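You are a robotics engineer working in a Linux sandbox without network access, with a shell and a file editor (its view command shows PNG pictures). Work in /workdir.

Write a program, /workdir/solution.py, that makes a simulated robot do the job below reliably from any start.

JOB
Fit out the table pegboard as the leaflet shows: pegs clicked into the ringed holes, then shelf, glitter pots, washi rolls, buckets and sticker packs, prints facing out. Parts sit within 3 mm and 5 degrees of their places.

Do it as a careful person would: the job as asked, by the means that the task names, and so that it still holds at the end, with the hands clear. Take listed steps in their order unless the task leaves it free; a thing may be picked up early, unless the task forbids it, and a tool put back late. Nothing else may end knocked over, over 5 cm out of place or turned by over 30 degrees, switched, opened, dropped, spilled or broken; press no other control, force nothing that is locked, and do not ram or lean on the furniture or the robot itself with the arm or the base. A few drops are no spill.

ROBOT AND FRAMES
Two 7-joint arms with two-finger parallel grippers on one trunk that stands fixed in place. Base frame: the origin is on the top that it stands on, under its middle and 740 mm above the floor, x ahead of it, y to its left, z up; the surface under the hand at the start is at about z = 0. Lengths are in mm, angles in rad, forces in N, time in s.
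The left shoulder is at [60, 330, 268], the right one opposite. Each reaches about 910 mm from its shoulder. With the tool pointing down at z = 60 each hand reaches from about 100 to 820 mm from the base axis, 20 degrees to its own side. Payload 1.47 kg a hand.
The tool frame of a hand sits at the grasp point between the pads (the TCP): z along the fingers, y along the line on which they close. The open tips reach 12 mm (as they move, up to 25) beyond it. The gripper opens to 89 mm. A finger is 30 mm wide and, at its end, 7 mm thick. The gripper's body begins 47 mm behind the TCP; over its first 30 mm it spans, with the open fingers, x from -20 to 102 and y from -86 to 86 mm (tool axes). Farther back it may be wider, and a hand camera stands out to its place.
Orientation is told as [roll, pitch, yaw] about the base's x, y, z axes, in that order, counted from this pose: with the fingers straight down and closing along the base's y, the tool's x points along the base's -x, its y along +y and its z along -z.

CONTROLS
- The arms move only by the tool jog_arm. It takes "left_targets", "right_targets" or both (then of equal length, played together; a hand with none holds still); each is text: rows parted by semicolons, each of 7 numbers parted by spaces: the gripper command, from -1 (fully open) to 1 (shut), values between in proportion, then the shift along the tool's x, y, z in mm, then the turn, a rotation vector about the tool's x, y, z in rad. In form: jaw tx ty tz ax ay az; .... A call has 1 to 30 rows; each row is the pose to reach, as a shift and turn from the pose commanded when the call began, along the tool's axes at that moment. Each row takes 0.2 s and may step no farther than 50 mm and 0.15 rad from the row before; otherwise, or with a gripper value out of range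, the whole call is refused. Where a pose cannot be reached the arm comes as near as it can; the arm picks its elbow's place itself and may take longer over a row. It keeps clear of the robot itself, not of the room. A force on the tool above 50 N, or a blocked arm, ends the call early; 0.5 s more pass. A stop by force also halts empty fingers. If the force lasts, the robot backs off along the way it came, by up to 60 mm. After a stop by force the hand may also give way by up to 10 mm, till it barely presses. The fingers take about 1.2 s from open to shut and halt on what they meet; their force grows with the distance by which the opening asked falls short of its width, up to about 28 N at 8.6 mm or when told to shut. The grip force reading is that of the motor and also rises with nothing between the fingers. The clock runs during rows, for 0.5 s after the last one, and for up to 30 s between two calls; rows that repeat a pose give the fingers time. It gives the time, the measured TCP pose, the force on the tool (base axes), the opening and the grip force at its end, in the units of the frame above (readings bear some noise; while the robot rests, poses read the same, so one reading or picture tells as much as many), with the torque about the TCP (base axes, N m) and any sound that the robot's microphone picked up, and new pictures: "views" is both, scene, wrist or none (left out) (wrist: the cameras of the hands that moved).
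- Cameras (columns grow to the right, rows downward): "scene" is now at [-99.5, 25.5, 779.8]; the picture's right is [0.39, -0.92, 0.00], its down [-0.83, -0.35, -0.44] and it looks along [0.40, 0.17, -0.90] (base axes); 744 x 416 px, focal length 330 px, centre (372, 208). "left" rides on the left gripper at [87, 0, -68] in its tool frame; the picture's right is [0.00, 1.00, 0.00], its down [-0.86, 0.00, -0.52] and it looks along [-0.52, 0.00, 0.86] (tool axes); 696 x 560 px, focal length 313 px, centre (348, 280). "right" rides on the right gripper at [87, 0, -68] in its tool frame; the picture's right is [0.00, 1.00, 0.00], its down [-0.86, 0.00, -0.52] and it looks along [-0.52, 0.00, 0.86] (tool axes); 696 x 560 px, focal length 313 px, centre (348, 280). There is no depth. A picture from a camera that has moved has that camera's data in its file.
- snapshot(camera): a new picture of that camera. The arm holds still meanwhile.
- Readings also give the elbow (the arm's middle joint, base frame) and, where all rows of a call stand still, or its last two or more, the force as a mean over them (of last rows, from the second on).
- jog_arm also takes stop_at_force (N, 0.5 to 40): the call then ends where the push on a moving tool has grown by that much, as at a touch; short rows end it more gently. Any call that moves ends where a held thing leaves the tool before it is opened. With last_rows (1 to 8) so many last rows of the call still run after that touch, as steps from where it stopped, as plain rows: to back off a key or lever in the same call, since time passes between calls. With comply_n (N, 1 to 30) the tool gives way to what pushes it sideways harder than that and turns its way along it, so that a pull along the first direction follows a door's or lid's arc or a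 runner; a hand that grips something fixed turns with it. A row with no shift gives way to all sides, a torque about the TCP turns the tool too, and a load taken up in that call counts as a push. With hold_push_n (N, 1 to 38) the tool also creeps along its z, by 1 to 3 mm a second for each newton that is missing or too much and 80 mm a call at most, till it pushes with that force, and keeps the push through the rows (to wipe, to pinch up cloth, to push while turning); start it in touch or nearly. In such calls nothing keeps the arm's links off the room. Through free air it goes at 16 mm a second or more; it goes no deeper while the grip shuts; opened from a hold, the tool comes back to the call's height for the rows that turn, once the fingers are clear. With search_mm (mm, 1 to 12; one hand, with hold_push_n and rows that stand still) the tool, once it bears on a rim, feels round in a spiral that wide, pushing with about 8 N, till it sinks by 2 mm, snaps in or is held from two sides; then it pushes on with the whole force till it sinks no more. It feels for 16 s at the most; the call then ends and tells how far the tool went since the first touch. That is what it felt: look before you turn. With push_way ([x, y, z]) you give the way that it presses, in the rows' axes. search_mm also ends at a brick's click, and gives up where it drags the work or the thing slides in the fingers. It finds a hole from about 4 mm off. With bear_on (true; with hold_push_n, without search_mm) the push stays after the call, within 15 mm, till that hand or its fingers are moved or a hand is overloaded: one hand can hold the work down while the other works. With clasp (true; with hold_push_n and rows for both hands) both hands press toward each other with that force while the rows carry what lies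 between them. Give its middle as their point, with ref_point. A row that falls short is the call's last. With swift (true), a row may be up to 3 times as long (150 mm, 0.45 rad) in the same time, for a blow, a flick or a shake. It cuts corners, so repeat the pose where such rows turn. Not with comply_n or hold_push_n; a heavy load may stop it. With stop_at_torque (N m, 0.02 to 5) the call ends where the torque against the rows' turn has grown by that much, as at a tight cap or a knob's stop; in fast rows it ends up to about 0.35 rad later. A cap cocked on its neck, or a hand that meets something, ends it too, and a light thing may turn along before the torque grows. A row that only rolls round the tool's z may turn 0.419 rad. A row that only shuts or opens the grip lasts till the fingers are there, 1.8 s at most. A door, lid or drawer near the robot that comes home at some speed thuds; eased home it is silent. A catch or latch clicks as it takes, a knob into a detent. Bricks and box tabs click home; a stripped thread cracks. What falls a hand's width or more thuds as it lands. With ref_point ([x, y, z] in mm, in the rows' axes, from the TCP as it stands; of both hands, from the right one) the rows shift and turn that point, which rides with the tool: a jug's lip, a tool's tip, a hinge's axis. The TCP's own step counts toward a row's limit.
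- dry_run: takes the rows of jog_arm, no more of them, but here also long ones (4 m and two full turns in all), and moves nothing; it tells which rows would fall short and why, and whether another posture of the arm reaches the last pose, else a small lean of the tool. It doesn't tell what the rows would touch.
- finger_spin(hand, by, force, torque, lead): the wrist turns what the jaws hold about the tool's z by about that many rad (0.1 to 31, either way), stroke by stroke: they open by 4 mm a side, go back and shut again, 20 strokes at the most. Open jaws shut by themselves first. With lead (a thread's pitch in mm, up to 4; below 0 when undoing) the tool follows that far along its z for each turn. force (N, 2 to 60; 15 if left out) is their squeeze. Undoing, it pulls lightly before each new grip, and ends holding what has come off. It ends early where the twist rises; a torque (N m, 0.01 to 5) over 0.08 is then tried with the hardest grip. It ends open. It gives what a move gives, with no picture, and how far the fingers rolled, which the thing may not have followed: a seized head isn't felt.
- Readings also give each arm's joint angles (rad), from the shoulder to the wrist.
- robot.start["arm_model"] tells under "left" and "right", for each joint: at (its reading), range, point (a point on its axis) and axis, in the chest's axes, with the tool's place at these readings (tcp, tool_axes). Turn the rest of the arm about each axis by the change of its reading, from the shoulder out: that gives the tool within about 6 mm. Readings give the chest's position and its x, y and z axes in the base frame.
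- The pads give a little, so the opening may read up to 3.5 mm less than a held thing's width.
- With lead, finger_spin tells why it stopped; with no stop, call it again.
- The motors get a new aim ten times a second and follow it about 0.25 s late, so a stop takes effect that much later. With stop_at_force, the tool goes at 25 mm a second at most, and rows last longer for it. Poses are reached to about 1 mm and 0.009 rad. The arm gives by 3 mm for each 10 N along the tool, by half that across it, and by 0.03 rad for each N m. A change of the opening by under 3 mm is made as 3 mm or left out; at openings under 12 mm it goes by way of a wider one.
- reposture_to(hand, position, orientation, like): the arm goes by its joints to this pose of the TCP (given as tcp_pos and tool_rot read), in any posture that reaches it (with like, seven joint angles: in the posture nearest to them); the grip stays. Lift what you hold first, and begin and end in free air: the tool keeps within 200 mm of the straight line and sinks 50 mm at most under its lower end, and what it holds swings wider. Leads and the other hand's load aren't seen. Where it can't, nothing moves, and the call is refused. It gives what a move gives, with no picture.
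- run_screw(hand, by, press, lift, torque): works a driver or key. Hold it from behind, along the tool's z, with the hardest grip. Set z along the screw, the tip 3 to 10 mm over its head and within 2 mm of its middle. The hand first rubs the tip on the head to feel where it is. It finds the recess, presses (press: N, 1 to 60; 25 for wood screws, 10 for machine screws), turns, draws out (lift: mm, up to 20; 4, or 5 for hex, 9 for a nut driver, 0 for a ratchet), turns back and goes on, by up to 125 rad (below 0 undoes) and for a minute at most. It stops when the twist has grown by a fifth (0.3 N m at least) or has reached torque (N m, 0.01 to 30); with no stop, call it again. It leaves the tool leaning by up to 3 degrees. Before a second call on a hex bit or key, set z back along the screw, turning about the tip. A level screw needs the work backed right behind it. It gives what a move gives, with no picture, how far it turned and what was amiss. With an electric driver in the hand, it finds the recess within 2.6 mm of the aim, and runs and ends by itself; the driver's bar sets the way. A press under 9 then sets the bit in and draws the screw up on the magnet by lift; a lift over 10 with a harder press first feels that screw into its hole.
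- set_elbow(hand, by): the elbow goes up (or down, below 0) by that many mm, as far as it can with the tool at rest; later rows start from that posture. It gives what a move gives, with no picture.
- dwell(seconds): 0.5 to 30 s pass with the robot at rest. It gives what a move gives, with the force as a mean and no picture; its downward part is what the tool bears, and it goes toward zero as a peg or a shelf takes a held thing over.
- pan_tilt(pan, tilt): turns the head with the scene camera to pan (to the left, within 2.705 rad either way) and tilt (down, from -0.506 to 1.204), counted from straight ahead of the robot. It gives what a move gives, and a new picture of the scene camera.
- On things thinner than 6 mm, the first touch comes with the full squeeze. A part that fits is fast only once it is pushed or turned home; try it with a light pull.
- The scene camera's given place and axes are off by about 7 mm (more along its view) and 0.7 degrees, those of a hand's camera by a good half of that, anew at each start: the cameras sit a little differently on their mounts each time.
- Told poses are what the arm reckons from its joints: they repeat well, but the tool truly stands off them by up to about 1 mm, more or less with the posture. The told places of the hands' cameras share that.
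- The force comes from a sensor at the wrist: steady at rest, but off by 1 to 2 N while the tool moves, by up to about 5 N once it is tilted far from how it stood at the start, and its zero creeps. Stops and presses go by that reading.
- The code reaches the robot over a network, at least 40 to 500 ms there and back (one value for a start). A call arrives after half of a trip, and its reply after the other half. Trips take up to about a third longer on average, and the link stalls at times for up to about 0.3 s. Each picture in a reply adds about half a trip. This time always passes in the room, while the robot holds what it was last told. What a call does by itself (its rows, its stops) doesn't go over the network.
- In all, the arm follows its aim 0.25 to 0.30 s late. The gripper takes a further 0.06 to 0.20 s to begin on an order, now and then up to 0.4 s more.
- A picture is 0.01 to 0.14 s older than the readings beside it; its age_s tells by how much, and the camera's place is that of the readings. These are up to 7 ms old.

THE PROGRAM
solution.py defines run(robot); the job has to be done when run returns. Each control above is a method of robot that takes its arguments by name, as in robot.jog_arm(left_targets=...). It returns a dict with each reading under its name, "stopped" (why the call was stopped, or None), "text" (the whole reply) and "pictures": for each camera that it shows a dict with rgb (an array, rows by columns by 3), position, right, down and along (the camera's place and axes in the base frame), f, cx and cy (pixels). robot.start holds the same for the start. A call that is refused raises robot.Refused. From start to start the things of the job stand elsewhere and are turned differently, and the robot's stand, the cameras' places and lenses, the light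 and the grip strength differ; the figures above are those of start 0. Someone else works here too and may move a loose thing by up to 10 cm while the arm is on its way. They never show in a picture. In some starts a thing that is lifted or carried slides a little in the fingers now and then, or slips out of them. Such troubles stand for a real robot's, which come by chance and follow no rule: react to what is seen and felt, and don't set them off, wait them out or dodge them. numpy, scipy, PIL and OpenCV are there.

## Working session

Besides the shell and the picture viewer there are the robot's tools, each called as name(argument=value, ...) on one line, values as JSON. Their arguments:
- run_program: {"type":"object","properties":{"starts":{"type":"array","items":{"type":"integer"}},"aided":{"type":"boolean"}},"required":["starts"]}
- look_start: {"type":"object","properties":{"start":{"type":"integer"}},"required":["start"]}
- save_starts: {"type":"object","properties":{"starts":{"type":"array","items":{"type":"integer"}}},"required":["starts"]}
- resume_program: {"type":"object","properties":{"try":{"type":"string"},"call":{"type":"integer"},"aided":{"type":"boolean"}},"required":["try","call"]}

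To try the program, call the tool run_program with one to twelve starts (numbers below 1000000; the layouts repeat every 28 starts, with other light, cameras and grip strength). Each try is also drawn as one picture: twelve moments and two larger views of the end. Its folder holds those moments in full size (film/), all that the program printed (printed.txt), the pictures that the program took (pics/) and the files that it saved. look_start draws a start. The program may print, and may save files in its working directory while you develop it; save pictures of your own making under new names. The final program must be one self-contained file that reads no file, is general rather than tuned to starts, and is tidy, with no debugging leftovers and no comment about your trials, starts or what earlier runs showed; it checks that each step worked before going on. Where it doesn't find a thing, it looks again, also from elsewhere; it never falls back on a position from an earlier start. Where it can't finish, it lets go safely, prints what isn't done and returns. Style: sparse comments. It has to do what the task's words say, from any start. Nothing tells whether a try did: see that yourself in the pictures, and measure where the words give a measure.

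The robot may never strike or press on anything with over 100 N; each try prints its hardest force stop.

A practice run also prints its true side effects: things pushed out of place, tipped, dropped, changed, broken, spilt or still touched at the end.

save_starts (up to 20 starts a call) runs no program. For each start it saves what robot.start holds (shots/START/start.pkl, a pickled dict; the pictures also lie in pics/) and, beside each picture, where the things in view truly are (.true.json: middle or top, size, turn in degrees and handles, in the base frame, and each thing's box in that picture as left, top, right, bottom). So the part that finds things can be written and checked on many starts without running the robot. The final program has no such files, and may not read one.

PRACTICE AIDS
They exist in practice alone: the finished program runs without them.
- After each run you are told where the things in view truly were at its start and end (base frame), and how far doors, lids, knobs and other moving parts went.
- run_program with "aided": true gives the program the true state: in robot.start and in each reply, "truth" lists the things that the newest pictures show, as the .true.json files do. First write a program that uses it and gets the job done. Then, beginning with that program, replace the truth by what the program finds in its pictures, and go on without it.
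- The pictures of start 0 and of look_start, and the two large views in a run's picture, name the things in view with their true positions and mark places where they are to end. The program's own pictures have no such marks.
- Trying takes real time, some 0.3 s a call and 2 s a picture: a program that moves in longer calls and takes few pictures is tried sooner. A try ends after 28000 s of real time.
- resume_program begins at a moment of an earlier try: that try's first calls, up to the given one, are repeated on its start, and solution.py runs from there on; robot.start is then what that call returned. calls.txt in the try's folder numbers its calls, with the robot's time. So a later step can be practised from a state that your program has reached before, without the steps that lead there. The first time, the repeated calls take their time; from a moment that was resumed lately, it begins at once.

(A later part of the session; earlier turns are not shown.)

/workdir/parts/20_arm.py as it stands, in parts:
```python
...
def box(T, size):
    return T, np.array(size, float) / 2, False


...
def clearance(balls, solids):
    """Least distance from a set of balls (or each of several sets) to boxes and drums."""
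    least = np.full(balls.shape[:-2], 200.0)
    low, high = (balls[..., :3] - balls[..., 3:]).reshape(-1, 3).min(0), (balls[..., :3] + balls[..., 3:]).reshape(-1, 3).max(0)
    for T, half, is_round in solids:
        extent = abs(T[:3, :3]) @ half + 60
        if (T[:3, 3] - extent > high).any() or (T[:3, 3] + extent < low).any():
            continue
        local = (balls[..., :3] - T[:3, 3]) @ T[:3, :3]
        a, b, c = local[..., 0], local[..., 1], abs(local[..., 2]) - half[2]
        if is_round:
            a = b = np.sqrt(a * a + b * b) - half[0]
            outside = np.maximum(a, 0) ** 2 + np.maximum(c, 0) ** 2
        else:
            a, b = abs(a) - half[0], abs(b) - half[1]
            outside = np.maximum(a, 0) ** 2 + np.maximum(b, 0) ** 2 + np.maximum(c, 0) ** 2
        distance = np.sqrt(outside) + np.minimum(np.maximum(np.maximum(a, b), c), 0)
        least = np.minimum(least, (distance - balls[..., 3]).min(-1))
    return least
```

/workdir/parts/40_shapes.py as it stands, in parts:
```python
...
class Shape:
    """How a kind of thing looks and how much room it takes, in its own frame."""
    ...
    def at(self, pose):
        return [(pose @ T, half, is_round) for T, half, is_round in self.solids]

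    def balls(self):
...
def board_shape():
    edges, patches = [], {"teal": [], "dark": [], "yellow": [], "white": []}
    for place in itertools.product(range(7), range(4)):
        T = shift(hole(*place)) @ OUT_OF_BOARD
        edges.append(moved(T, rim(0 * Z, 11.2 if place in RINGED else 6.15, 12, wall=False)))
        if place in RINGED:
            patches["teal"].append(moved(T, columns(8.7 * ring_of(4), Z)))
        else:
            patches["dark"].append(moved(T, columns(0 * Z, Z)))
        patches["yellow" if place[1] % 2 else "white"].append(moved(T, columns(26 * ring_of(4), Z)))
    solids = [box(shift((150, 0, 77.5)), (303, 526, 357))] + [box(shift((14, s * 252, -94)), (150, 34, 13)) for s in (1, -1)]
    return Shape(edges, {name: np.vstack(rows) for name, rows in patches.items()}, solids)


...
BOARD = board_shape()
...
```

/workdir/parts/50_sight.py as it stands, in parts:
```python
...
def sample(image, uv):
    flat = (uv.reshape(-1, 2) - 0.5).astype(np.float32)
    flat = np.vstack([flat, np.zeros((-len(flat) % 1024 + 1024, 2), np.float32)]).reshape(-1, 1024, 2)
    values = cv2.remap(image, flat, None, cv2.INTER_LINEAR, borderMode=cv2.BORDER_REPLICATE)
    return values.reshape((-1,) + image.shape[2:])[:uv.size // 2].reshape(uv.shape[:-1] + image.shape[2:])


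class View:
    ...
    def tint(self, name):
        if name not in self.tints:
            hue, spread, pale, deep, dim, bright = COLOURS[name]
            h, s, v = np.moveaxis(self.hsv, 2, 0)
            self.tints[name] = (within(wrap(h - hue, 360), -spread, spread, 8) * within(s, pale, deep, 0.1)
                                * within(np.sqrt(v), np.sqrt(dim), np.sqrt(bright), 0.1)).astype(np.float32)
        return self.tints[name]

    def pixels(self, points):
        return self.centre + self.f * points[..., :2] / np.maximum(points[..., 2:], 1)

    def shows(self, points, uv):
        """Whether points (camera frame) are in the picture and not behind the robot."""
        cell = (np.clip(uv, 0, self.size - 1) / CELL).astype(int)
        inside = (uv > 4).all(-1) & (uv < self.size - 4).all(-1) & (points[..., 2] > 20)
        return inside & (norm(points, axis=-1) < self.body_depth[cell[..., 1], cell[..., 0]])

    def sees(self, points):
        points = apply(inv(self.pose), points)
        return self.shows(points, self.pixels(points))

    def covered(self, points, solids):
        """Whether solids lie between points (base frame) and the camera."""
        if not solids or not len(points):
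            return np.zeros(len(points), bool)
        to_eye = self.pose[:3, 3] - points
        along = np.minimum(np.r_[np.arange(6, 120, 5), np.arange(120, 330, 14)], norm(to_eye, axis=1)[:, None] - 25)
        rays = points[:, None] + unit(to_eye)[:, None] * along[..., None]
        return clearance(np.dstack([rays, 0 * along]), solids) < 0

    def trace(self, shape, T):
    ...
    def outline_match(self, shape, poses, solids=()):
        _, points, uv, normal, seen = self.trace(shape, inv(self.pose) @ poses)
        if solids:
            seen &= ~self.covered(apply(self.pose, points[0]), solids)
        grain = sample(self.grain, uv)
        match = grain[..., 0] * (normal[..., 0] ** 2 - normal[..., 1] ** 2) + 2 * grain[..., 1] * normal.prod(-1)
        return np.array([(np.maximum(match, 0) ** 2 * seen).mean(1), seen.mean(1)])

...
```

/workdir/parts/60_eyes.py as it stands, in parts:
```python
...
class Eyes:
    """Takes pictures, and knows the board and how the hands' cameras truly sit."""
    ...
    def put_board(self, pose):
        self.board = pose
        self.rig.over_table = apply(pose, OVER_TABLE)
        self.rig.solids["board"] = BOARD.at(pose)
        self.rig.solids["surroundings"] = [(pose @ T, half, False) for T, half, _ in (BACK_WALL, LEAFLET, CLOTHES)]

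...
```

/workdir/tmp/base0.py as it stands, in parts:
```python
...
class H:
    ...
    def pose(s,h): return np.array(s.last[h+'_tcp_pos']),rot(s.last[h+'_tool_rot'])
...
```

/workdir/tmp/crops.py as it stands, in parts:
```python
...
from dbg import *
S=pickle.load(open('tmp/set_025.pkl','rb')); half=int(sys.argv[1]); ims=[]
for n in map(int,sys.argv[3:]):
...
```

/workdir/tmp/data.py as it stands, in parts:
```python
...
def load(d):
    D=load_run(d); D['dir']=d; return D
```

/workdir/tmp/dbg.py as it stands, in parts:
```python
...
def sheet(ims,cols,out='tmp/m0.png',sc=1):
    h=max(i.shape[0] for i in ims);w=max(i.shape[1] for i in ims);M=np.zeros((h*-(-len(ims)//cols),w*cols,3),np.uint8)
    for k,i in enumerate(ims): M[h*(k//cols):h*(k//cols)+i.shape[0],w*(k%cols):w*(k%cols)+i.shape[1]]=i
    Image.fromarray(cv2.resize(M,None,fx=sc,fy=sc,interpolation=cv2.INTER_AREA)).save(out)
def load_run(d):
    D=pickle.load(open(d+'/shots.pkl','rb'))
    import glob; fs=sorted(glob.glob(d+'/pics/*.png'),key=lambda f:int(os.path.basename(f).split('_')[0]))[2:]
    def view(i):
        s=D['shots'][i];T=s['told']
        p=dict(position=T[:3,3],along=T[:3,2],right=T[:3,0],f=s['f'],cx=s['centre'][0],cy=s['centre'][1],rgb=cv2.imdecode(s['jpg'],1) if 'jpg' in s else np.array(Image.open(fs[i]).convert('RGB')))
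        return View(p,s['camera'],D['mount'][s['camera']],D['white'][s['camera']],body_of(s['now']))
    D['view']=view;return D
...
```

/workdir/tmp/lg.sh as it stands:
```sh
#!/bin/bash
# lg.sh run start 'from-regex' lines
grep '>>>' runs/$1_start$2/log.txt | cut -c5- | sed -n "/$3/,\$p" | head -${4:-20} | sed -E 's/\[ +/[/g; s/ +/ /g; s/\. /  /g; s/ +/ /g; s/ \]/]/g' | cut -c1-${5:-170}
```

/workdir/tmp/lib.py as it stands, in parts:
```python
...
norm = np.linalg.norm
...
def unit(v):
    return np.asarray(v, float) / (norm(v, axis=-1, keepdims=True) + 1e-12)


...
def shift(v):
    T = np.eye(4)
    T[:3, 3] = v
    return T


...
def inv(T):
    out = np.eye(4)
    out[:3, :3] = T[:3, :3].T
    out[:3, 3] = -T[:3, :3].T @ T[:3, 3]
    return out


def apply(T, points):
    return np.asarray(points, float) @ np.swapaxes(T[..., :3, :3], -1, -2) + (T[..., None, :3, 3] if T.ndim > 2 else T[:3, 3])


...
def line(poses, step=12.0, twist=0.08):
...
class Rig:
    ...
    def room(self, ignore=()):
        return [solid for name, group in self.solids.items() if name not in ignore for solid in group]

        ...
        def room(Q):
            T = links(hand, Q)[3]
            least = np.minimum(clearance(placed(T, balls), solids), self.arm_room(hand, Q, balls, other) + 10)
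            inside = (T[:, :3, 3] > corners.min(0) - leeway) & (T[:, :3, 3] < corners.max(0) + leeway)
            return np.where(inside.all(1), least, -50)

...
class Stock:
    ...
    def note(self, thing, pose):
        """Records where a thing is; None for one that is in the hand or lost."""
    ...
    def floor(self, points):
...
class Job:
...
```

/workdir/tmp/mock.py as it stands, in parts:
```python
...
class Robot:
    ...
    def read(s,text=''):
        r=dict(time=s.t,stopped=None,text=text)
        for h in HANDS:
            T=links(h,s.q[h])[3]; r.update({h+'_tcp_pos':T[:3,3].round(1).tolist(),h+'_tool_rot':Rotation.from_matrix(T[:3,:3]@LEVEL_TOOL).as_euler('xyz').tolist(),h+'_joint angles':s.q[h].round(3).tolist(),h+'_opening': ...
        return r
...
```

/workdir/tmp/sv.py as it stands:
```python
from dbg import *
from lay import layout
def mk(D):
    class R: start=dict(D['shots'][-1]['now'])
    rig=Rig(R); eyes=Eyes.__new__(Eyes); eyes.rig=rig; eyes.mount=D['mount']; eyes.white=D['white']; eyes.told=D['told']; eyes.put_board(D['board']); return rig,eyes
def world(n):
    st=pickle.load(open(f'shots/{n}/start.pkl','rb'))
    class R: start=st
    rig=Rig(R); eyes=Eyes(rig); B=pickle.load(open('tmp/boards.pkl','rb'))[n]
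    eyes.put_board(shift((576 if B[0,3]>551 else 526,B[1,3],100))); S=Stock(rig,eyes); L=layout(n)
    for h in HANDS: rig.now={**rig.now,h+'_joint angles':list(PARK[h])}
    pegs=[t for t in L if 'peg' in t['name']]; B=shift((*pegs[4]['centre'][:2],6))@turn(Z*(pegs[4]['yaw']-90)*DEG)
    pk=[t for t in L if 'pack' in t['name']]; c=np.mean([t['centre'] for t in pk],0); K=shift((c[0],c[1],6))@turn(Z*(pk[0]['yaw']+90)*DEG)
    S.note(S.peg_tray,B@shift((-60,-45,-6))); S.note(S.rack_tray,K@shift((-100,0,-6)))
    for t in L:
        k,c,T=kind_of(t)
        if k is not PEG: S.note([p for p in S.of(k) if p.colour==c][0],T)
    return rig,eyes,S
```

```bash
cd /workdir && cat tmp/rs.py tmp/mkres.py tmp/mock.py | head -120; tmp/lg.sh 025 100 'DROP teal bucket' 400 190 | grep -n -i "force\|trouble" | head; grep -n "^#66[3-6] " runs/025_start100/log.txt | cut -c1-420
```

```text
from dbg import *
import re
def at_state(run,key,call=None):
    """job with the state saved before part key; joints as at call"""
    D=load_run('runs/'+run); st=D['states'][key]; call=call or st['calls']
    now=dict([s for s in D['shots'] if s['call']<=call][-1]['now'])
    for l in open(f'runs/{run}/log.txt'):
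        m=re.match(r'#(\d+) ',l)
        if m and int(m[1])<=call:
            for h,w,q in re.findall(r' ([lr]):\[.*?\] F\[.*?\] w([\d.]+) q(\[.*?\])',l):
                h=dict(l='left',r='right')[h]; now[h+'_joint angles']=eval(q); now[h+'_opening']=float(w)
                T=links(h,eval(q))[3]; now[h+'_tcp_pos']=T[:3,3]; now[h+'_tool_rot']=Rotation.from_matrix(T[:3,:3]@LEVEL_TOOL).as_euler('xyz')
    class R: start=now
    Eyes.__init__=lambda s,r:setattr(s,'rig',r)
    job=Job(R); restore(job,st); return job,D
def restore(job,st):
    if len(st['things'])==24: st['things']=st['things'][:2]+st['things'][4:]
    s=job.stock; e=job.eyes; e.mount=st['mount']; e.white=st['white']; e.told=st['told']; e.sightings=st.get('sightings',[]); e.put_board(st['board']); job.rig.asked=st['asked']
    for t,(p,d) in zip([*s.trays,*s.parts],st['things']): s.note(t,p); t.done=d
import sys,pickle,base64
D=pickle.load(open(f'runs/{sys.argv[1]}/shots.pkl','rb')); k=max(c for c in D['states'] if c<=int(sys.argv[2])); st=D['states'][k]
open('dev/state.py','w').write(f"import base64 as _b\nRESUME=_pickle.loads(_b.b64decode({base64.b64encode(pickle.dumps(st))!r}))\n")
print('resume at call',st['calls'])
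import sys,os,pickle,time; sys.path.insert(0,'tmp'); sys.path.insert(0,'.')
n=int(sys.argv[1]); kinds=sys.argv[2].split(',')
import sv
rig0,eyes0,S0=sv.world(n); st=pickle.load(open(f'shots/{n}/start.pkl','rb'))
os.chdir('tmp/mock'); exec(open('../../solution.py').read())
class Robot:
    class Refused(Exception): pass
    def __init__(s):
        s.q={h:np.array(st[h+'_joint angles']) for h in HANDS}; s.w=dict.fromkeys(HANDS,89.); s.t=0; s.start={**st,**s.read()}
        s.cam={h:eyes0.told[h] for h in HANDS}; s.start['pictures']={**st['pictures'],**{h:s.pic(h) for h in HANDS}}
    def read(s,text=''):
        r=dict(time=s.t,stopped=None,text=text)
        for h in HANDS:
            T=links(h,s.q[h])[3]; r.update({h+'_tcp_pos':T[:3,3].round(1).tolist(),h+'_tool_rot':Rotation.from_matrix(T[:3,:3]@LEVEL_TOOL).as_euler('xyz').tolist(),h+'_joint angles':s.q[h].round(3).tolist(),h+'_opening':s.w[h],h+'_contact_force':[0,0,0]})
        return r
    def pic(s,h):
        T=links(h,s.q[h])[3]@s.cam[h]; return {**st['pictures'][h],'position':T[:3,3],'right':T[:3,0],'along':T[:3,2]}
    def jog_arm(s,**a):
        for h in HANDS:
            if h+'_targets' in a:
                rows=np.array([r.split() for r in a[h+'_targets'].split(';')],float); T=links(h,s.q[h])[3]
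                assert len(rows)<=30; d=np.diff(np.vstack([0*rows[:1],rows]),axis=0); assert norm(d[:,1:4],axis=1).max()<50
                s.q[h]=follow(h,s.q[h][None],line([T]+[T@nudge(r[1:]) for r in rows],15,.05))[0][0,-1]; s.w[h]=(1-rows[-1,0])*44.5; s.t+=.2*len(rows)+.7
        return s.read('heard: snap' if 'hold_push_n' in a and np.random.rand()<.6 else '')
    def reposture_to(s,hand,position,orientation,like): s.q[hand]=np.array(like); s.t+=3; return s.read()
    def dwell(s,seconds): s.t+=seconds; return s.read()
    def snapshot(s,camera): return dict(pictures={camera:s.pic(camera)},text='')
def survey(S):
    S.eyes.put_board(eyes0.board)
    for t,u in zip([*S.trays,*S.parts],[*S0.trays,*S0.parts]): S.note(t,u.pose)
    for p in S.parts:
        if p.pose is None or not any(k in p.name for k in kinds): p.socket=None; p.hung=p.done=True; S.note(p,S.goal(p) if p.kind is PEG else None)
Stock.survey=survey
def keepstate(cls,name,result):
    f=getattr(cls,name)
    def g(self,*a):
        j=JOBS[0]; s=state(j); f(self,*a); restore(j,s); return result(self,*a)
    setattr(cls,name,g)
keepstate(Stock,'confirm',lambda *a:True); keepstate(Stock,'review',lambda *a:None); keepstate(Job,'measure',lambda *a:None)
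def chk(j,p,v): p.done=p.mends>0; return True
keepstate(Job,'check',chk)
Job.grips=lambda *a:True; Eyes.sight=lambda *a,**k:None
_seat=Job.seat
_feel=Job.feel
def feel(j,h,path,*a): return _feel(j,h,path,*a) or (j.hold is None and j.rig.asked[h]==0)
Job.feel=feel
dump=lambda *a,**k:None
def _sk(S,t): raise KeyboardInterrupt
Stock.seek=_sk
Stock.find=lambda *a:False
Job.inspect=(lambda f:lambda j:([setattr(p,'done',False) or setattr(p,'needs',[j.stock.peg_tray]) for p in j.stock.parts if p.pose is None],f(j)))(Job.inspect)
run(Robot())
10: feel stopped #837 stopped in row 2 (right hand): the force on the tool changed by as muc [-0.2 0.1 4.7] [-1.8 1.1 -2.6]
21: !trouble it was not where it had been pick
801:#663 snapshot {'camera': 'right'} t=None ['taken'] 
806:#664 jog_arm {'right_targets': 30} t=1392.6 ['right hand out of reach, approached as far as the arm can: row 3 (row 3: the arm would meet the other arm; short by 9.0 mm and 0.0 rad)'] r:[438.2, 250.5, 359.3] F[-0.2, 1.7, 0.3] w34.4 q[0.794, 0.443, 0.311, 1.258, -0.267, 1.026, -1.564]
807:#665 jog_arm {'right_targets': 19} t=1395.4 ['stops so far: 1, the hardest at 50 N', 'stopped in row 11 (right hand): the force on the tool passed its limit at 50 N (the readings are from after the stop); the commanded pose is now the measured one'] r:[572.5, 15.5, 374.5] F[-1.9, -0.5, 0.7] w35.1 q[0.391, 0.223, 0.197, 1.464, 0.054, 1.115, -1.583]
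809:#666 dwell {'seconds': 1.0} t=1397.0 ['stops so far: 1, the hardest at 50 N'] 
```

```bash
cd /workdir && sed -n 770,830p runs/025_start100/log.txt | cut -c1-330 | grep -v "dwell\|snapshot"
```

```text
#636 jog_arm {'left_targets': 5} t=1330.4 [] l:[112.9, -165.7, 97.2] F[0.8, -0.5, -0.7] w55.5 q[0.344, 0.337, 1.04, 2.36, 0.117, 0.361, 2.086]
>>>   confirm v87l,88l True L0.91 moved [-0.8 -0.8 -0.1] est-true [ 0.2  0.5 -0.7] yaw 141 tilt 0
#637 jog_arm {'left_targets': 8, 'stop_at_force': 6.0} t=1334.4 [] l:[93.0, -189.2, 33.0] F[0.7, -0.6, -0.7] w55.5 q[0.682, 0.525, 0.733, 2.295, -0.033, 0.199, 2.201]
#638 jog_arm {'left_targets': 2, 'stop_at_force': 6.0} t=1335.4 [] l:[92.0, -190.3, 29.4] F[0.7, -0.8, -1.1] w55.5 q[0.688, 0.539, 0.728, 2.292, -0.031, 0.187, 2.204]
#639 jog_arm {'left_targets': 3} t=1337.3 [] l:[92.0, -190.2, 29.5] F[0.5, -0.8, -0.8] w44.0 q[0.688, 0.539, 0.728, 2.292, -0.031, 0.185, 2.203]
#640 jog_arm {'left_targets': 5} t=1338.9 [] l:[91.9, -190.3, 45.2] F[0.7, -0.6, -0.8] w44.0 q[0.639, 0.508, 0.78, 2.292, -0.066, 0.229, 2.238]
#641 jog_arm {'left_targets': 3} t=1340.2 [] l:[92.9, -189.5, 83.5] F[0.8, -0.8, -1.3] w44.0 q[0.534, 0.414, 0.899, 2.293, 0.012, 0.325, 2.204]
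>>>  place t1340 #641 cost 5.1
#642 jog_arm {'left_targets': 30} t=1347.3 [] l:[428.6, 296.0, 83.5] F[-3.8, -0.9, -1.6] w44.0 q[0.084, 0.206, 0.586, 2.772, -1.759, 1.339, 1.92]
#643 jog_arm {'left_targets': 8} t=1349.5 [] l:[466.4, 330.8, 99.2] F[-4.6, -1.0, -2.3] w44.0 q[0.026, 0.246, 0.393, 2.882, -2.318, 1.504, 1.731]
#646 jog_arm {'right_targets': 30} t=1358.1 [] r:[616.1, -236.9, 439.0] F[-0.2, 0.5, 0.4] w34.4 q[-0.686, 0.199, 0.937, 1.365, -0.065, 1.381, -1.216]
#647 jog_arm {'right_targets': 16} t=1361.9 [] r:[496.4, 165.3, 361.4] F[-0.5, 1.2, -0.2] w34.4 q[-0.009, 0.607, 1.176, 1.337, -0.469, 1.129, -1.946]
#648 reposture_to {'hand': 'right', 'position': [494.37674632919595, 165.91379685778477, 362.38531583573103], 'orientation': [0.4278100001265019, -0.06722216404265469, -0.1234378088067753], 'like': [0.4526572652408402, 0.3657625336730185, 0.4333991385039261, 1.361678141989969, 0.046466798177283435, 1.0564614061073727, -2.2169244
#649 jog_arm {'right_targets': 6} t=1365.4 [] r:[450.8, 235.7, 304.4] F[-0.4, 1.3, -0.1] w34.4 q[0.52, 0.478, 0.513, 1.401, -0.03, 0.906, -2.302]
>>>   measure v89l,90r L0.71 slide [ 0.4 -0.2  1.2 -0.1 -0.   0. ] arm [0. 0. 0.] w 44.0 est-true [ 0.4  0.5 -0.5] yaw 89 tilt 90
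#652 jog_arm {'left_targets': 7, 'stop_at_force': 6.0} t=1370.8 [] l:[515.8, 330.9, 99.7] F[-4.5, -0.7, -2.7] w44.0 q[-0.005, 0.314, 0.333, 2.745, -2.417, 1.463, 1.67]
#653 jog_arm {'left_targets': 2, 'stop_at_force': 6.0} t=1371.8 [] l:[520.2, 330.6, 99.8] F[-4.7, -0.9, -2.7] w44.0 q[-0.007, 0.319, 0.33, 2.733, -2.423, 1.456, 1.665]
#654 jog_arm {'left_targets': 2, 'stop_at_force': 4} t=1372.9 [] l:[520.4, 330.2, 96.8] F[-4.4, -0.8, -2.6] w44.0 q[-0.005, 0.328, 0.332, 2.724, -2.41, 1.45, 1.66]
#655 jog_arm {'left_targets': 2, 'stop_at_force': 4} t=1373.9 [] l:[519.0, 331.2, 93.5] F[-4.1, -1.2, -2.7] w44.0 q[-0.005, 0.346, 0.325, 2.73, -2.428, 1.477, 1.676]
#656 jog_arm {'left_targets': 3} t=1375.6 [] l:[519.0, 331.2, 93.6] F[-4.2, -1.1, -2.6] w55.9 q[-0.005, 0.346, 0.325, 2.73, -2.428, 1.477, 1.676]
#657 jog_arm {'left_targets': 6} t=1377.4 [] l:[455.6, 303.6, 100.5] F[-4.5, -1.2, -2.1] w55.9 q[0.094, 0.262, 0.457, 2.876, -2.199, 1.543, 1.719]
#661 jog_arm {'right_targets': 9} t=1382.6 [] r:[457.2, 271.3, 301.0] F[0.3, 1.0, 0.4] w34.4 q[0.808, 0.553, 0.29, 1.257, -0.293, 0.92, -1.56]
>>>   check black roll v91l,92r True L0.82 done False off [ 0.3  0.8 -1.2 -0.  -1.1 -4.7] est-true [0.2 0.3 0.1] yaw 88 tilt 91
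>>> mend black roll t1384 #663 right cost 2.8 g4
>>>   connect left leeway 1000 ok False cpu 6
>>>   !trouble no clear way for the arm route
#664 jog_arm {'right_targets': 30} t=1392.6 ['right hand out of reach, approached as far as the arm can: row 3 (row 3: the arm would meet the other arm; short by 9.0 mm and 0.0 rad)'] r:[438.2, 250.5, 359.3] F[-0.2, 1.7, 0.3] w34.4 q[0.794, 0.443, 0.311, 1.258, -0.267, 1.026, -1.564]
#665 jog_arm {'right_targets': 19} t=1395.4 ['stops so far: 1, the hardest at 50 N', 'stopped in row 11 (right hand): the force on the tool passed its limit at 50 N (the readings are from after the stop); the commanded pose is now the measured one'] r:[572.5, 15.5, 374.5] F[-1.9, -0.5, 0.7] w35.1 q[0.391, 0.223, 0.197, 1.464, 0.
>>>   !trouble the right arm did not get through (stopped in row 11 (right hand): the force on the tool passed its limit at 50 N (the readings are from after the sto expect
>>> mend black roll t1397 #666 right cost 3.2 g4
#667 jog_arm {'left_targets': 30} t=1404.3 ['stops so far: 1, the hardest at 50 N'] l:[172.7, 714.0, 293.1] F[1.1, -1.7, -0.3] w55.9 q[-0.682, -0.017, -0.305, 1.92, -0.487, 1.628, 1.676]
#668 jog_arm {'left_targets': 12} t=1407.4 ['stops so far: 1, the hardest at 50 N'] l:[172.3, 734.1, 456.6] F[0.6, -0.6, -0.4] w55.9 q[-0.792, -0.161, -0.436, 1.543, -0.075, 1.707, 1.784]
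#669 jog_arm {'right_targets': 1} t=1408.6 ['stops so far: 1, the hardest at 50 N'] r:[572.5, 17.0, 374.6] F[0.1, 0.6, -0.1] w55.9 q[0.394, 0.229, 0.199, 1.457, 0.047, 1.121, -1.583]
#670 jog_arm {'right_targets': 24} t=1414.6 ['stops so far: 1, the hardest at 50 N'] r:[452.8, 267.6, 162.6] F[2.4, -0.5, 0.6] w55.9 q[1.143, 0.764, 0.07, 1.33, -1.049, 1.028, -0.386]
#671 reposture_to {'hand': 'right', 'position': [452.31875861185006, 266.40695782402173, 163.45347635483031], 'orientation': [0.7395785916199417, -0.45533380601236817, -1.179180960440978], 'like': [0.9647922816473017, 0.7870866496011737, 0.34759113774263595, 1.3239970284341396, -1.2285477320193134, 1.1354855289092447, -0.3390247
#672 jog_arm {'right_targets': 9} t=1418.3 ['stops so far: 1, the hardest at 50 N'] r:[449.8, 313.5, 108.2] F[2.9, -0.3, 0.2] w55.9 q[1.189, 0.932, 0.077, 1.445, -1.943, 1.059, 0.33]
#675 jog_arm {'left_targets': 30} t=1426.6 ['stops so far: 1, the hardest at 50 N'] l:[467.3, 485.1, 263.8] F[-1.3, -0.1, -1.4] w55.9 q[-0.206, -0.241, -0.415, 2.297, 0.648, 1.044, -1.141]
#676 jog_arm {'left_targets': 10} t=1429.2 ['stops so far: 1, the hardest at 50 N'] l:[468.7, 419.1, 194.7] F[-1.2, -0.2, -1.5] w55.9 q[-0.065, -0.236, -0.419, 2.506, 0.836, 0.843, -1.871]
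>>>   check black roll v93r,94l True L0.81 done False off [-0.3  1.4 -1.  -0.1 -1.5 -4.2] est-true [-0.4  0.9  0.3] yaw 88 tilt 91
#679 jog_arm {'right_targets': 8, 'stop_at_force': 6.0} t=1434.5 ['stops so far: 1, the hardest at 50 N'] r:[516.4, 334.4, 95.3] F[2.8, 0.7, 0.1] w55.9 q[1.11, 1.11, 0.056, 1.162, -1.976, 0.937, 0.253]
#680 jog_arm {'right_targets': 2, 'stop_at_force': 6.0} t=1435.6 ['stops so far: 1, the hardest at 50 N'] r:[520.0, 335.1, 94.4] F[2.5, 0.4, -0.1] w55.9 q[1.105, 1.122, 0.058, 1.141, -1.967, 0.93, 0.237]
#681 jog_arm {'right_targets': 3} t=1437.4 ['stops so far: 1, the hardest at 50 N'] r:[520.0, 335.1, 94.6] F[2.3, 0.5, 0.2] w43.7 q[1.105, 1.122, 0.058, 1.141, -1.967, 0.93, 0.237]
#682 jog_arm {'right_targets': 2, 'stop_at_force': 6.0} t=1438.4 ['stops so far: 1, the hardest at 50 N'] r:[520.0, 334.9, 97.4] F[2.7, 0.3, -0.3] w43.7 q[1.105, 1.115, 0.058, 1.147, -1.965, 0.93, 0.234]
#683 jog_arm {'right_targets': 2, 'stop_at_force': 6.0} t=1439.4 ['stops so far: 1, the hardest at 50 N'] r:[519.9, 335.3, 100.5] F[2.8, 0.1, -0.3] w43.7 q[1.103, 1.108, 0.059, 1.148, -1.962, 0.929, 0.23]
```

```bash
cd /workdir && grep -n "^ *66[45]\b" runs/025_start100/calls.txt | cut -c1-700; sed -n 1,3p runs/025_start100/calls.txt | cut -c1-300; grep -h "out of reach" runs/02[45]_start*/log.txt | cut -c1-260 | head -20; grep -c "out of reach" runs/02[45]_start*/log.txt
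```

```text
664:664 1392.6 s jog_arm
665:665 1395.4 s jog_arm
1 4.4 s jog_arm
2 6.0 s reposture_to
3 9.5 s jog_arm
#738 jog_arm {'left_targets': 2, 'stop_at_force': 6.0} t=1634.7 ["left hand out of reach, approached as far as the arm can: row 1 (row 1: the arm would meet the robot's body; short by 7.0 mm and 0.0 rad)"] l:[106.5, 208.1, 35.2] F[-0.9, 2.0, 0.2] w55.5 q[2.578
#759 jog_arm {'left_targets': 8, 'stop_at_force': 6.0} t=1666.8 ["left hand out of reach, approached as far as the arm can: row 7 (row 7: the arm would meet the robot's body; short by 9.0 mm and 0.0 rad)"] l:[106.2, 208.4, 40.5] F[-1.0, 1.6, 0.0] w55.5 q[2.56,
#760 jog_arm {'left_targets': 3, 'stop_at_force': 6.0} t=1667.7 ["left hand out of reach, approached as far as the arm can: row 1 (row 1: the arm would meet the robot's body; short by 6.0 mm and 0.0 rad)"] l:[106.2, 208.2, 40.7] F[-1.1, 1.8, -0.1] w55.5 q[2.56
#664 jog_arm {'right_targets': 30} t=1392.6 ['right hand out of reach, approached as far as the arm can: row 3 (row 3: the arm would meet the other arm; short by 9.0 mm and 0.0 rad)'] r:[438.2, 250.5, 359.3] F[-0.2, 1.7, 0.3] w34.4 q[0.794, 0.443, 0.311, 1.258
#399 jog_arm {'left_targets': 5} t=1466.0 ["left hand out of reach, approached as far as the arm can: row 4 (row 4: the arm would meet the robot's body; short by 8.0 mm and 0.0 rad)"] l:[204.7, 421.0, 109.3] F[-0.4, 0.9, -0.1] w69.5 q[-1.354, -0.531, 0.99, 2.7
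#728 jog_arm {'right_targets': 30} t=1570.7 ['right hand out of reach, approached as far as the arm can: row 4 (row 4: the arm would meet the other arm; short by 23.0 mm and 0.0 rad)'] r:[435.2, 195.5, 367.6] F[1.3, 1.2, 0.5] w69.7 q[0.635, 0.246, 0.384, 1.52,
runs/024_start56/log.txt:0
runs/024_start60/log.txt:0
runs/024_start63/log.txt:0
runs/024_start68/log.txt:0
runs/024_start69/log.txt:0
runs/024_start75/log.txt:3
runs/025_start100/log.txt:1
runs/025_start85/log.txt:0
runs/025_start86/log.txt:0
runs/025_start87/log.txt:0
runs/025_start89/log.txt:1
runs/025_start90/log.txt:0
runs/025_start92/log.txt:0
runs/025_start93/log.txt:0
runs/025_start94/log.txt:0
runs/025_start95/log.txt:0
runs/025_start98/log.txt:1
runs/025_start99/log.txt:0
```

```bash
cd /workdir && cp -r parts tmp/parts_025 && export OMP_NUM_THREADS=1 && cat > tmp/ortho.py <<'E'
from dbg import *
D=load_run('runs/025_start93'); B=D['board']; print(B[:3,3])
xs=np.arange(260,-760,-1.5); ys=np.arange(760,-900,-1.5)
P=apply(B,np.stack([*np.meshgrid(xs,ys,indexing='ij'),np.full((len(xs),len(ys)),-100.)],-1).reshape(-1,3))
acc=np.zeros((len(P),3)); w=np.zeros(len(P))+1e-9
for i in list(range(0,26))+list(range(155,164))+list(range(175,184)):
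    v=D['view'](i); p=apply(inv(v.pose),P); uv=v.pixels(p); s=v.shows(p,uv)
    e=v.pose[:3,3]; k=s*((e[2]/norm(P-e,axis=1))**8)
    acc+=sample(v.rgb,uv)*k[:,None]; w+=k
im=np.clip(acc/w[:,None]*1.4,0,255).astype(np.uint8).reshape(len(xs),len(ys),3)
for x in range(-700,260,100): r=int((260-x)/1.5); cv2.line(im,(0,r),(im.shape[1],r),(255,0,255)); cv2.putText(im,str(x),(0,r),0,.5,(255,0,255))
for y in range(-800,760,100): c=int((760-y)/1.5); cv2.line(im,(c,0),(c,im.shape[0]),(255,0,255)); cv2.putText(im,str(y),(c,12),0,.5,(255,0,255))
sheet([im],1)
E
timeout 200 python3 tmp/ortho.py
```

```text
[574.54 330.72 100.36]
```

View /workdir/tmp/m0.png

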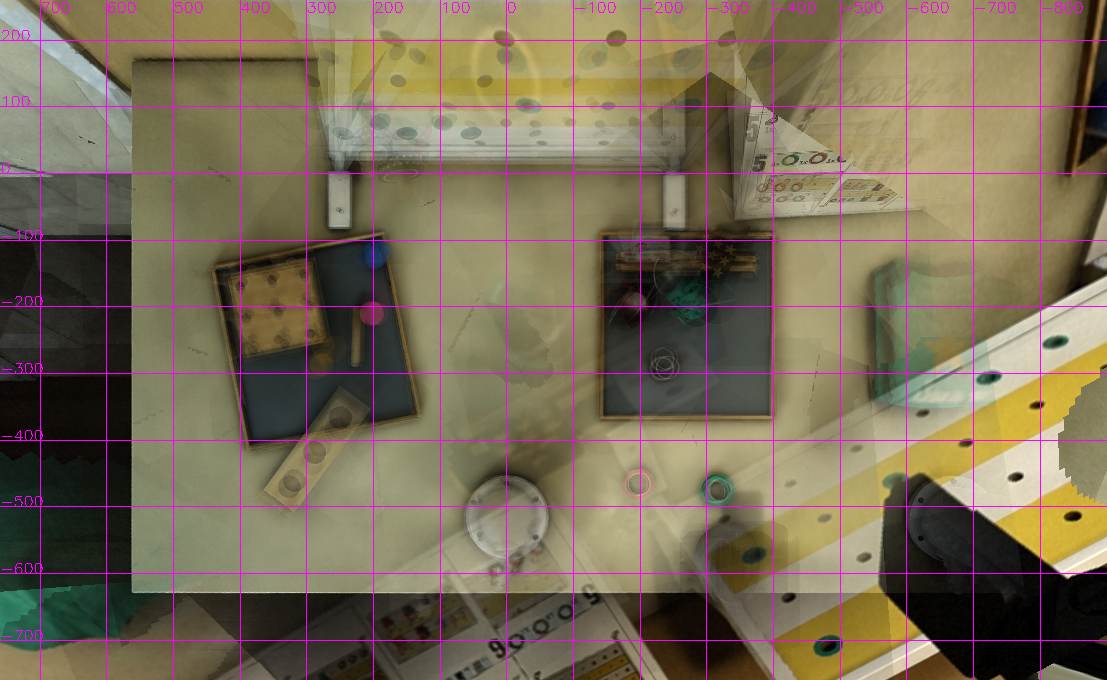

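```bash
cd /workdir && python3 - <<'E'
import re
def sub(f,a,b,n=1):
    s=open(f).read(); assert s.count(a)>=1,(f,a); open(f,'w').write(s.replace(a,b,n))
sub('parts/20_arm.py','''        least = np.minimum(least, (distance - balls[..., 3]).min(-1))
    return least
''','''        least = np.minimum(least, (distance - balls[..., 3]).min(-1))
    return least


def cast(origins, rays, solids, margin=0.0):
    """How far each ray goes before it meets one of the solids."""
    depth = np.full(np.broadcast(origins, rays).shape[:-1], 1e4)
    for T, half, is_round in solids:
        start, way, half = (origins - T[:3, 3]) @ T[:3, :3], rays @ T[:3, :3] + 1e-7, half + margin
        middle, span = -start / way, half / abs(way)
        if is_round:
            flat = (way[..., :2] ** 2).sum(-1, keepdims=True)
            middle[..., :2] = -(start * way)[..., :2].sum(-1, keepdims=True) / flat
            inside = half[0] ** 2 - ((start + way * middle)[..., :2] ** 2).sum(-1, keepdims=True)
            span[..., :2] = np.sqrt(np.maximum(inside, 0) / flat)
        near, far = np.maximum((middle - span).max(-1), 0), (middle + span).min(-1)
        depth = np.where(near < far, np.minimum(depth, near), depth)
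    return depth
''')
sub('parts/40_shapes.py','''    solids = [box(shift((150, 0, 77.5)), (303, 526, 357))] + [box(shift((14, s * 252, -94)), (150, 34, 13)) for s in (1, -1)]
    return Shape(edges, {name: np.vstack(rows) for name, rows in patches.items()}, solids)
''','''    solids = [box(shift((150, 0, 100.5)), (303, 526, 311))]
    for y in (251, -251):
        solids += [box(shift((54, y, -78)), (112, 18, 46)), box(shift((3, y, -95)), (174, 35, 12))]
    return Shape(edges, {name: np.vstack(rows) for name, rows in patches.items()}, solids)
''')
sub('parts/60_eyes.py','''        self.rig.solids["board"] = BOARD.at(pose)
''','''        self.rig.solids["board"], self.rig.solids["feet"] = BOARD.at(pose)[:1], BOARD.at(pose)[1:]
''')
sub('parts/50_sight.py','''        if not solids or not len(points):
            return np.zeros(len(points), bool)
        to_eye = self.pose[:3, 3] - points
        along = np.minimum(np.r_[np.arange(6, 120, 5), np.arange(120, 330, 14)], norm(to_eye, axis=1)[:, None] - 25)
        rays = points[:, None] + unit(to_eye)[:, None] * along[..., None]
        return clearance(np.dstack([rays, 0 * along]), solids) < 0
''','''        to_eye = self.pose[:3, 3] - points
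        return cast(points + 6 * unit(to_eye), unit(to_eye), solids) < norm(to_eye, axis=-1) - 31
''')
sub('parts/50_sight.py','''        if solids:
            seen &= ~self.covered(apply(self.pose, points[0]), solids)
        grain''','''        if solids:
            seen &= ~self.covered(apply(self.pose, points), solids)
        grain''')
sub('parts/50_sight.py','''                seen &= ~self.covered(apply(self.pose, points[0]), solids)
            match''','''                seen &= ~self.covered(apply(self.pose, points), solids)
            match''')
E
cat > tmp/ep.py <<'E'
from dbg import *
ATTRS=None
def job_at(D,call,shot=None):
    st=D['states'][min(c for c in D['states'] if c>=call)]
    class R: start=dict(([s for s in D['shots'] if s['call']<=st['calls']][-1] if shot is None else D['shots'][shot])['now'])
    Eyes.__init__=lambda s,r:setattr(s,'rig',r)
    job=Job(R); s=job.stock; e=job.eyes; e.mount=st['mount']; e.white=st['white']; e.told=st['told']; e.sightings=st['sightings']; e.put_board(st['board']); job.rig.asked=st['asked']
    for t,d in zip([*s.trays,*s.parts],st['things']): t.__dict__.update(d)
    for t,d in zip([*s.trays,*s.parts],st['things']): s.note(t,d['pose'])
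    return job
SET=pickle.load(open('tmp/set_025.pkl','rb'))
def episode(n):
    e=SET[n]; D=load_run(e['run']); job=job_at(D,e['call']); part=[p for p in job.stock.parts if p.name==e['name']][0]
    return e,D,job,part
E
./build.sh; cat > tmp/clue.py <<'E'
from ep import *
def maps(job,part,views):
    S=job.stock
    xs,ys=np.arange(-626,160,4),np.arange(-640,558,4)
    P=apply(job.eyes.board,np.stack([*np.meshgrid(xs,ys,indexing='ij'),np.full((len(xs),len(ys)),-100.)],-1).reshape(-1,3)); P[:,2]=S.floor(P)+8
    solids=job.rig.room(('floors',)); A=np.zeros((len(P),3))
    for v in views:
        eye=v.pose[:3,3]; d=norm(P-eye,axis=1); i=np.flatnonzero(v.sees(P)&(d<650))
        i=i[cast(eye,unit(P[i]-eye),solids,3)>d[i]+12]
        own=v.tint(part.colour); edge=(v.grain**2).sum(2)*cv2.dilate(own,np.ones((5,5)))
        im=cv2.GaussianBlur(np.dstack([own,edge,own*0+1]).astype(np.float32),(0,0),1.8)
        A[i]+=sample(im,v.pixels(apply(inv(v.pose),P[i])))*((300/d[i])**2)[:,None]
    return P,A.reshape(len(xs),len(ys),3)
ims=[]
for n in map(int,sys.argv[1:]):
    e,D,job,part=episode(n); t=time.time(); vs=[D['view'](i) for i in e['views'][:3]]
    P,A=maps(job,part,vs); W=A[...,2]+.03
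    im=np.dstack([np.clip(A[...,1]/W*600,0,255),A[...,0]/W*160,(A[...,2]<.05)*120])[::-1,::-1].astype(np.uint8).copy()
    for tr in e['truth']:
        c=apply(inv(job.eyes.board),tr['centre']); cv2.circle(im,(int((556-c[1])/4),int((158-c[0])/4)),16,(255,255,255),1)
    cv2.putText(im,f"{n} {e['name']}",(3,12),0,.4,(255,255,255)); ims.append(im)
sheet(ims,4,sc=1.25)
E
export OMP_NUM_THREADS=1; time timeout 500 python3 tmp/clue.py 0 10 15 21 23 28 37 33 2 38 3 25 7 30 39 9 14 27 36 26
```

```text
real	0m10.705s
user	0m10.329s
sys	0m0.317s
```

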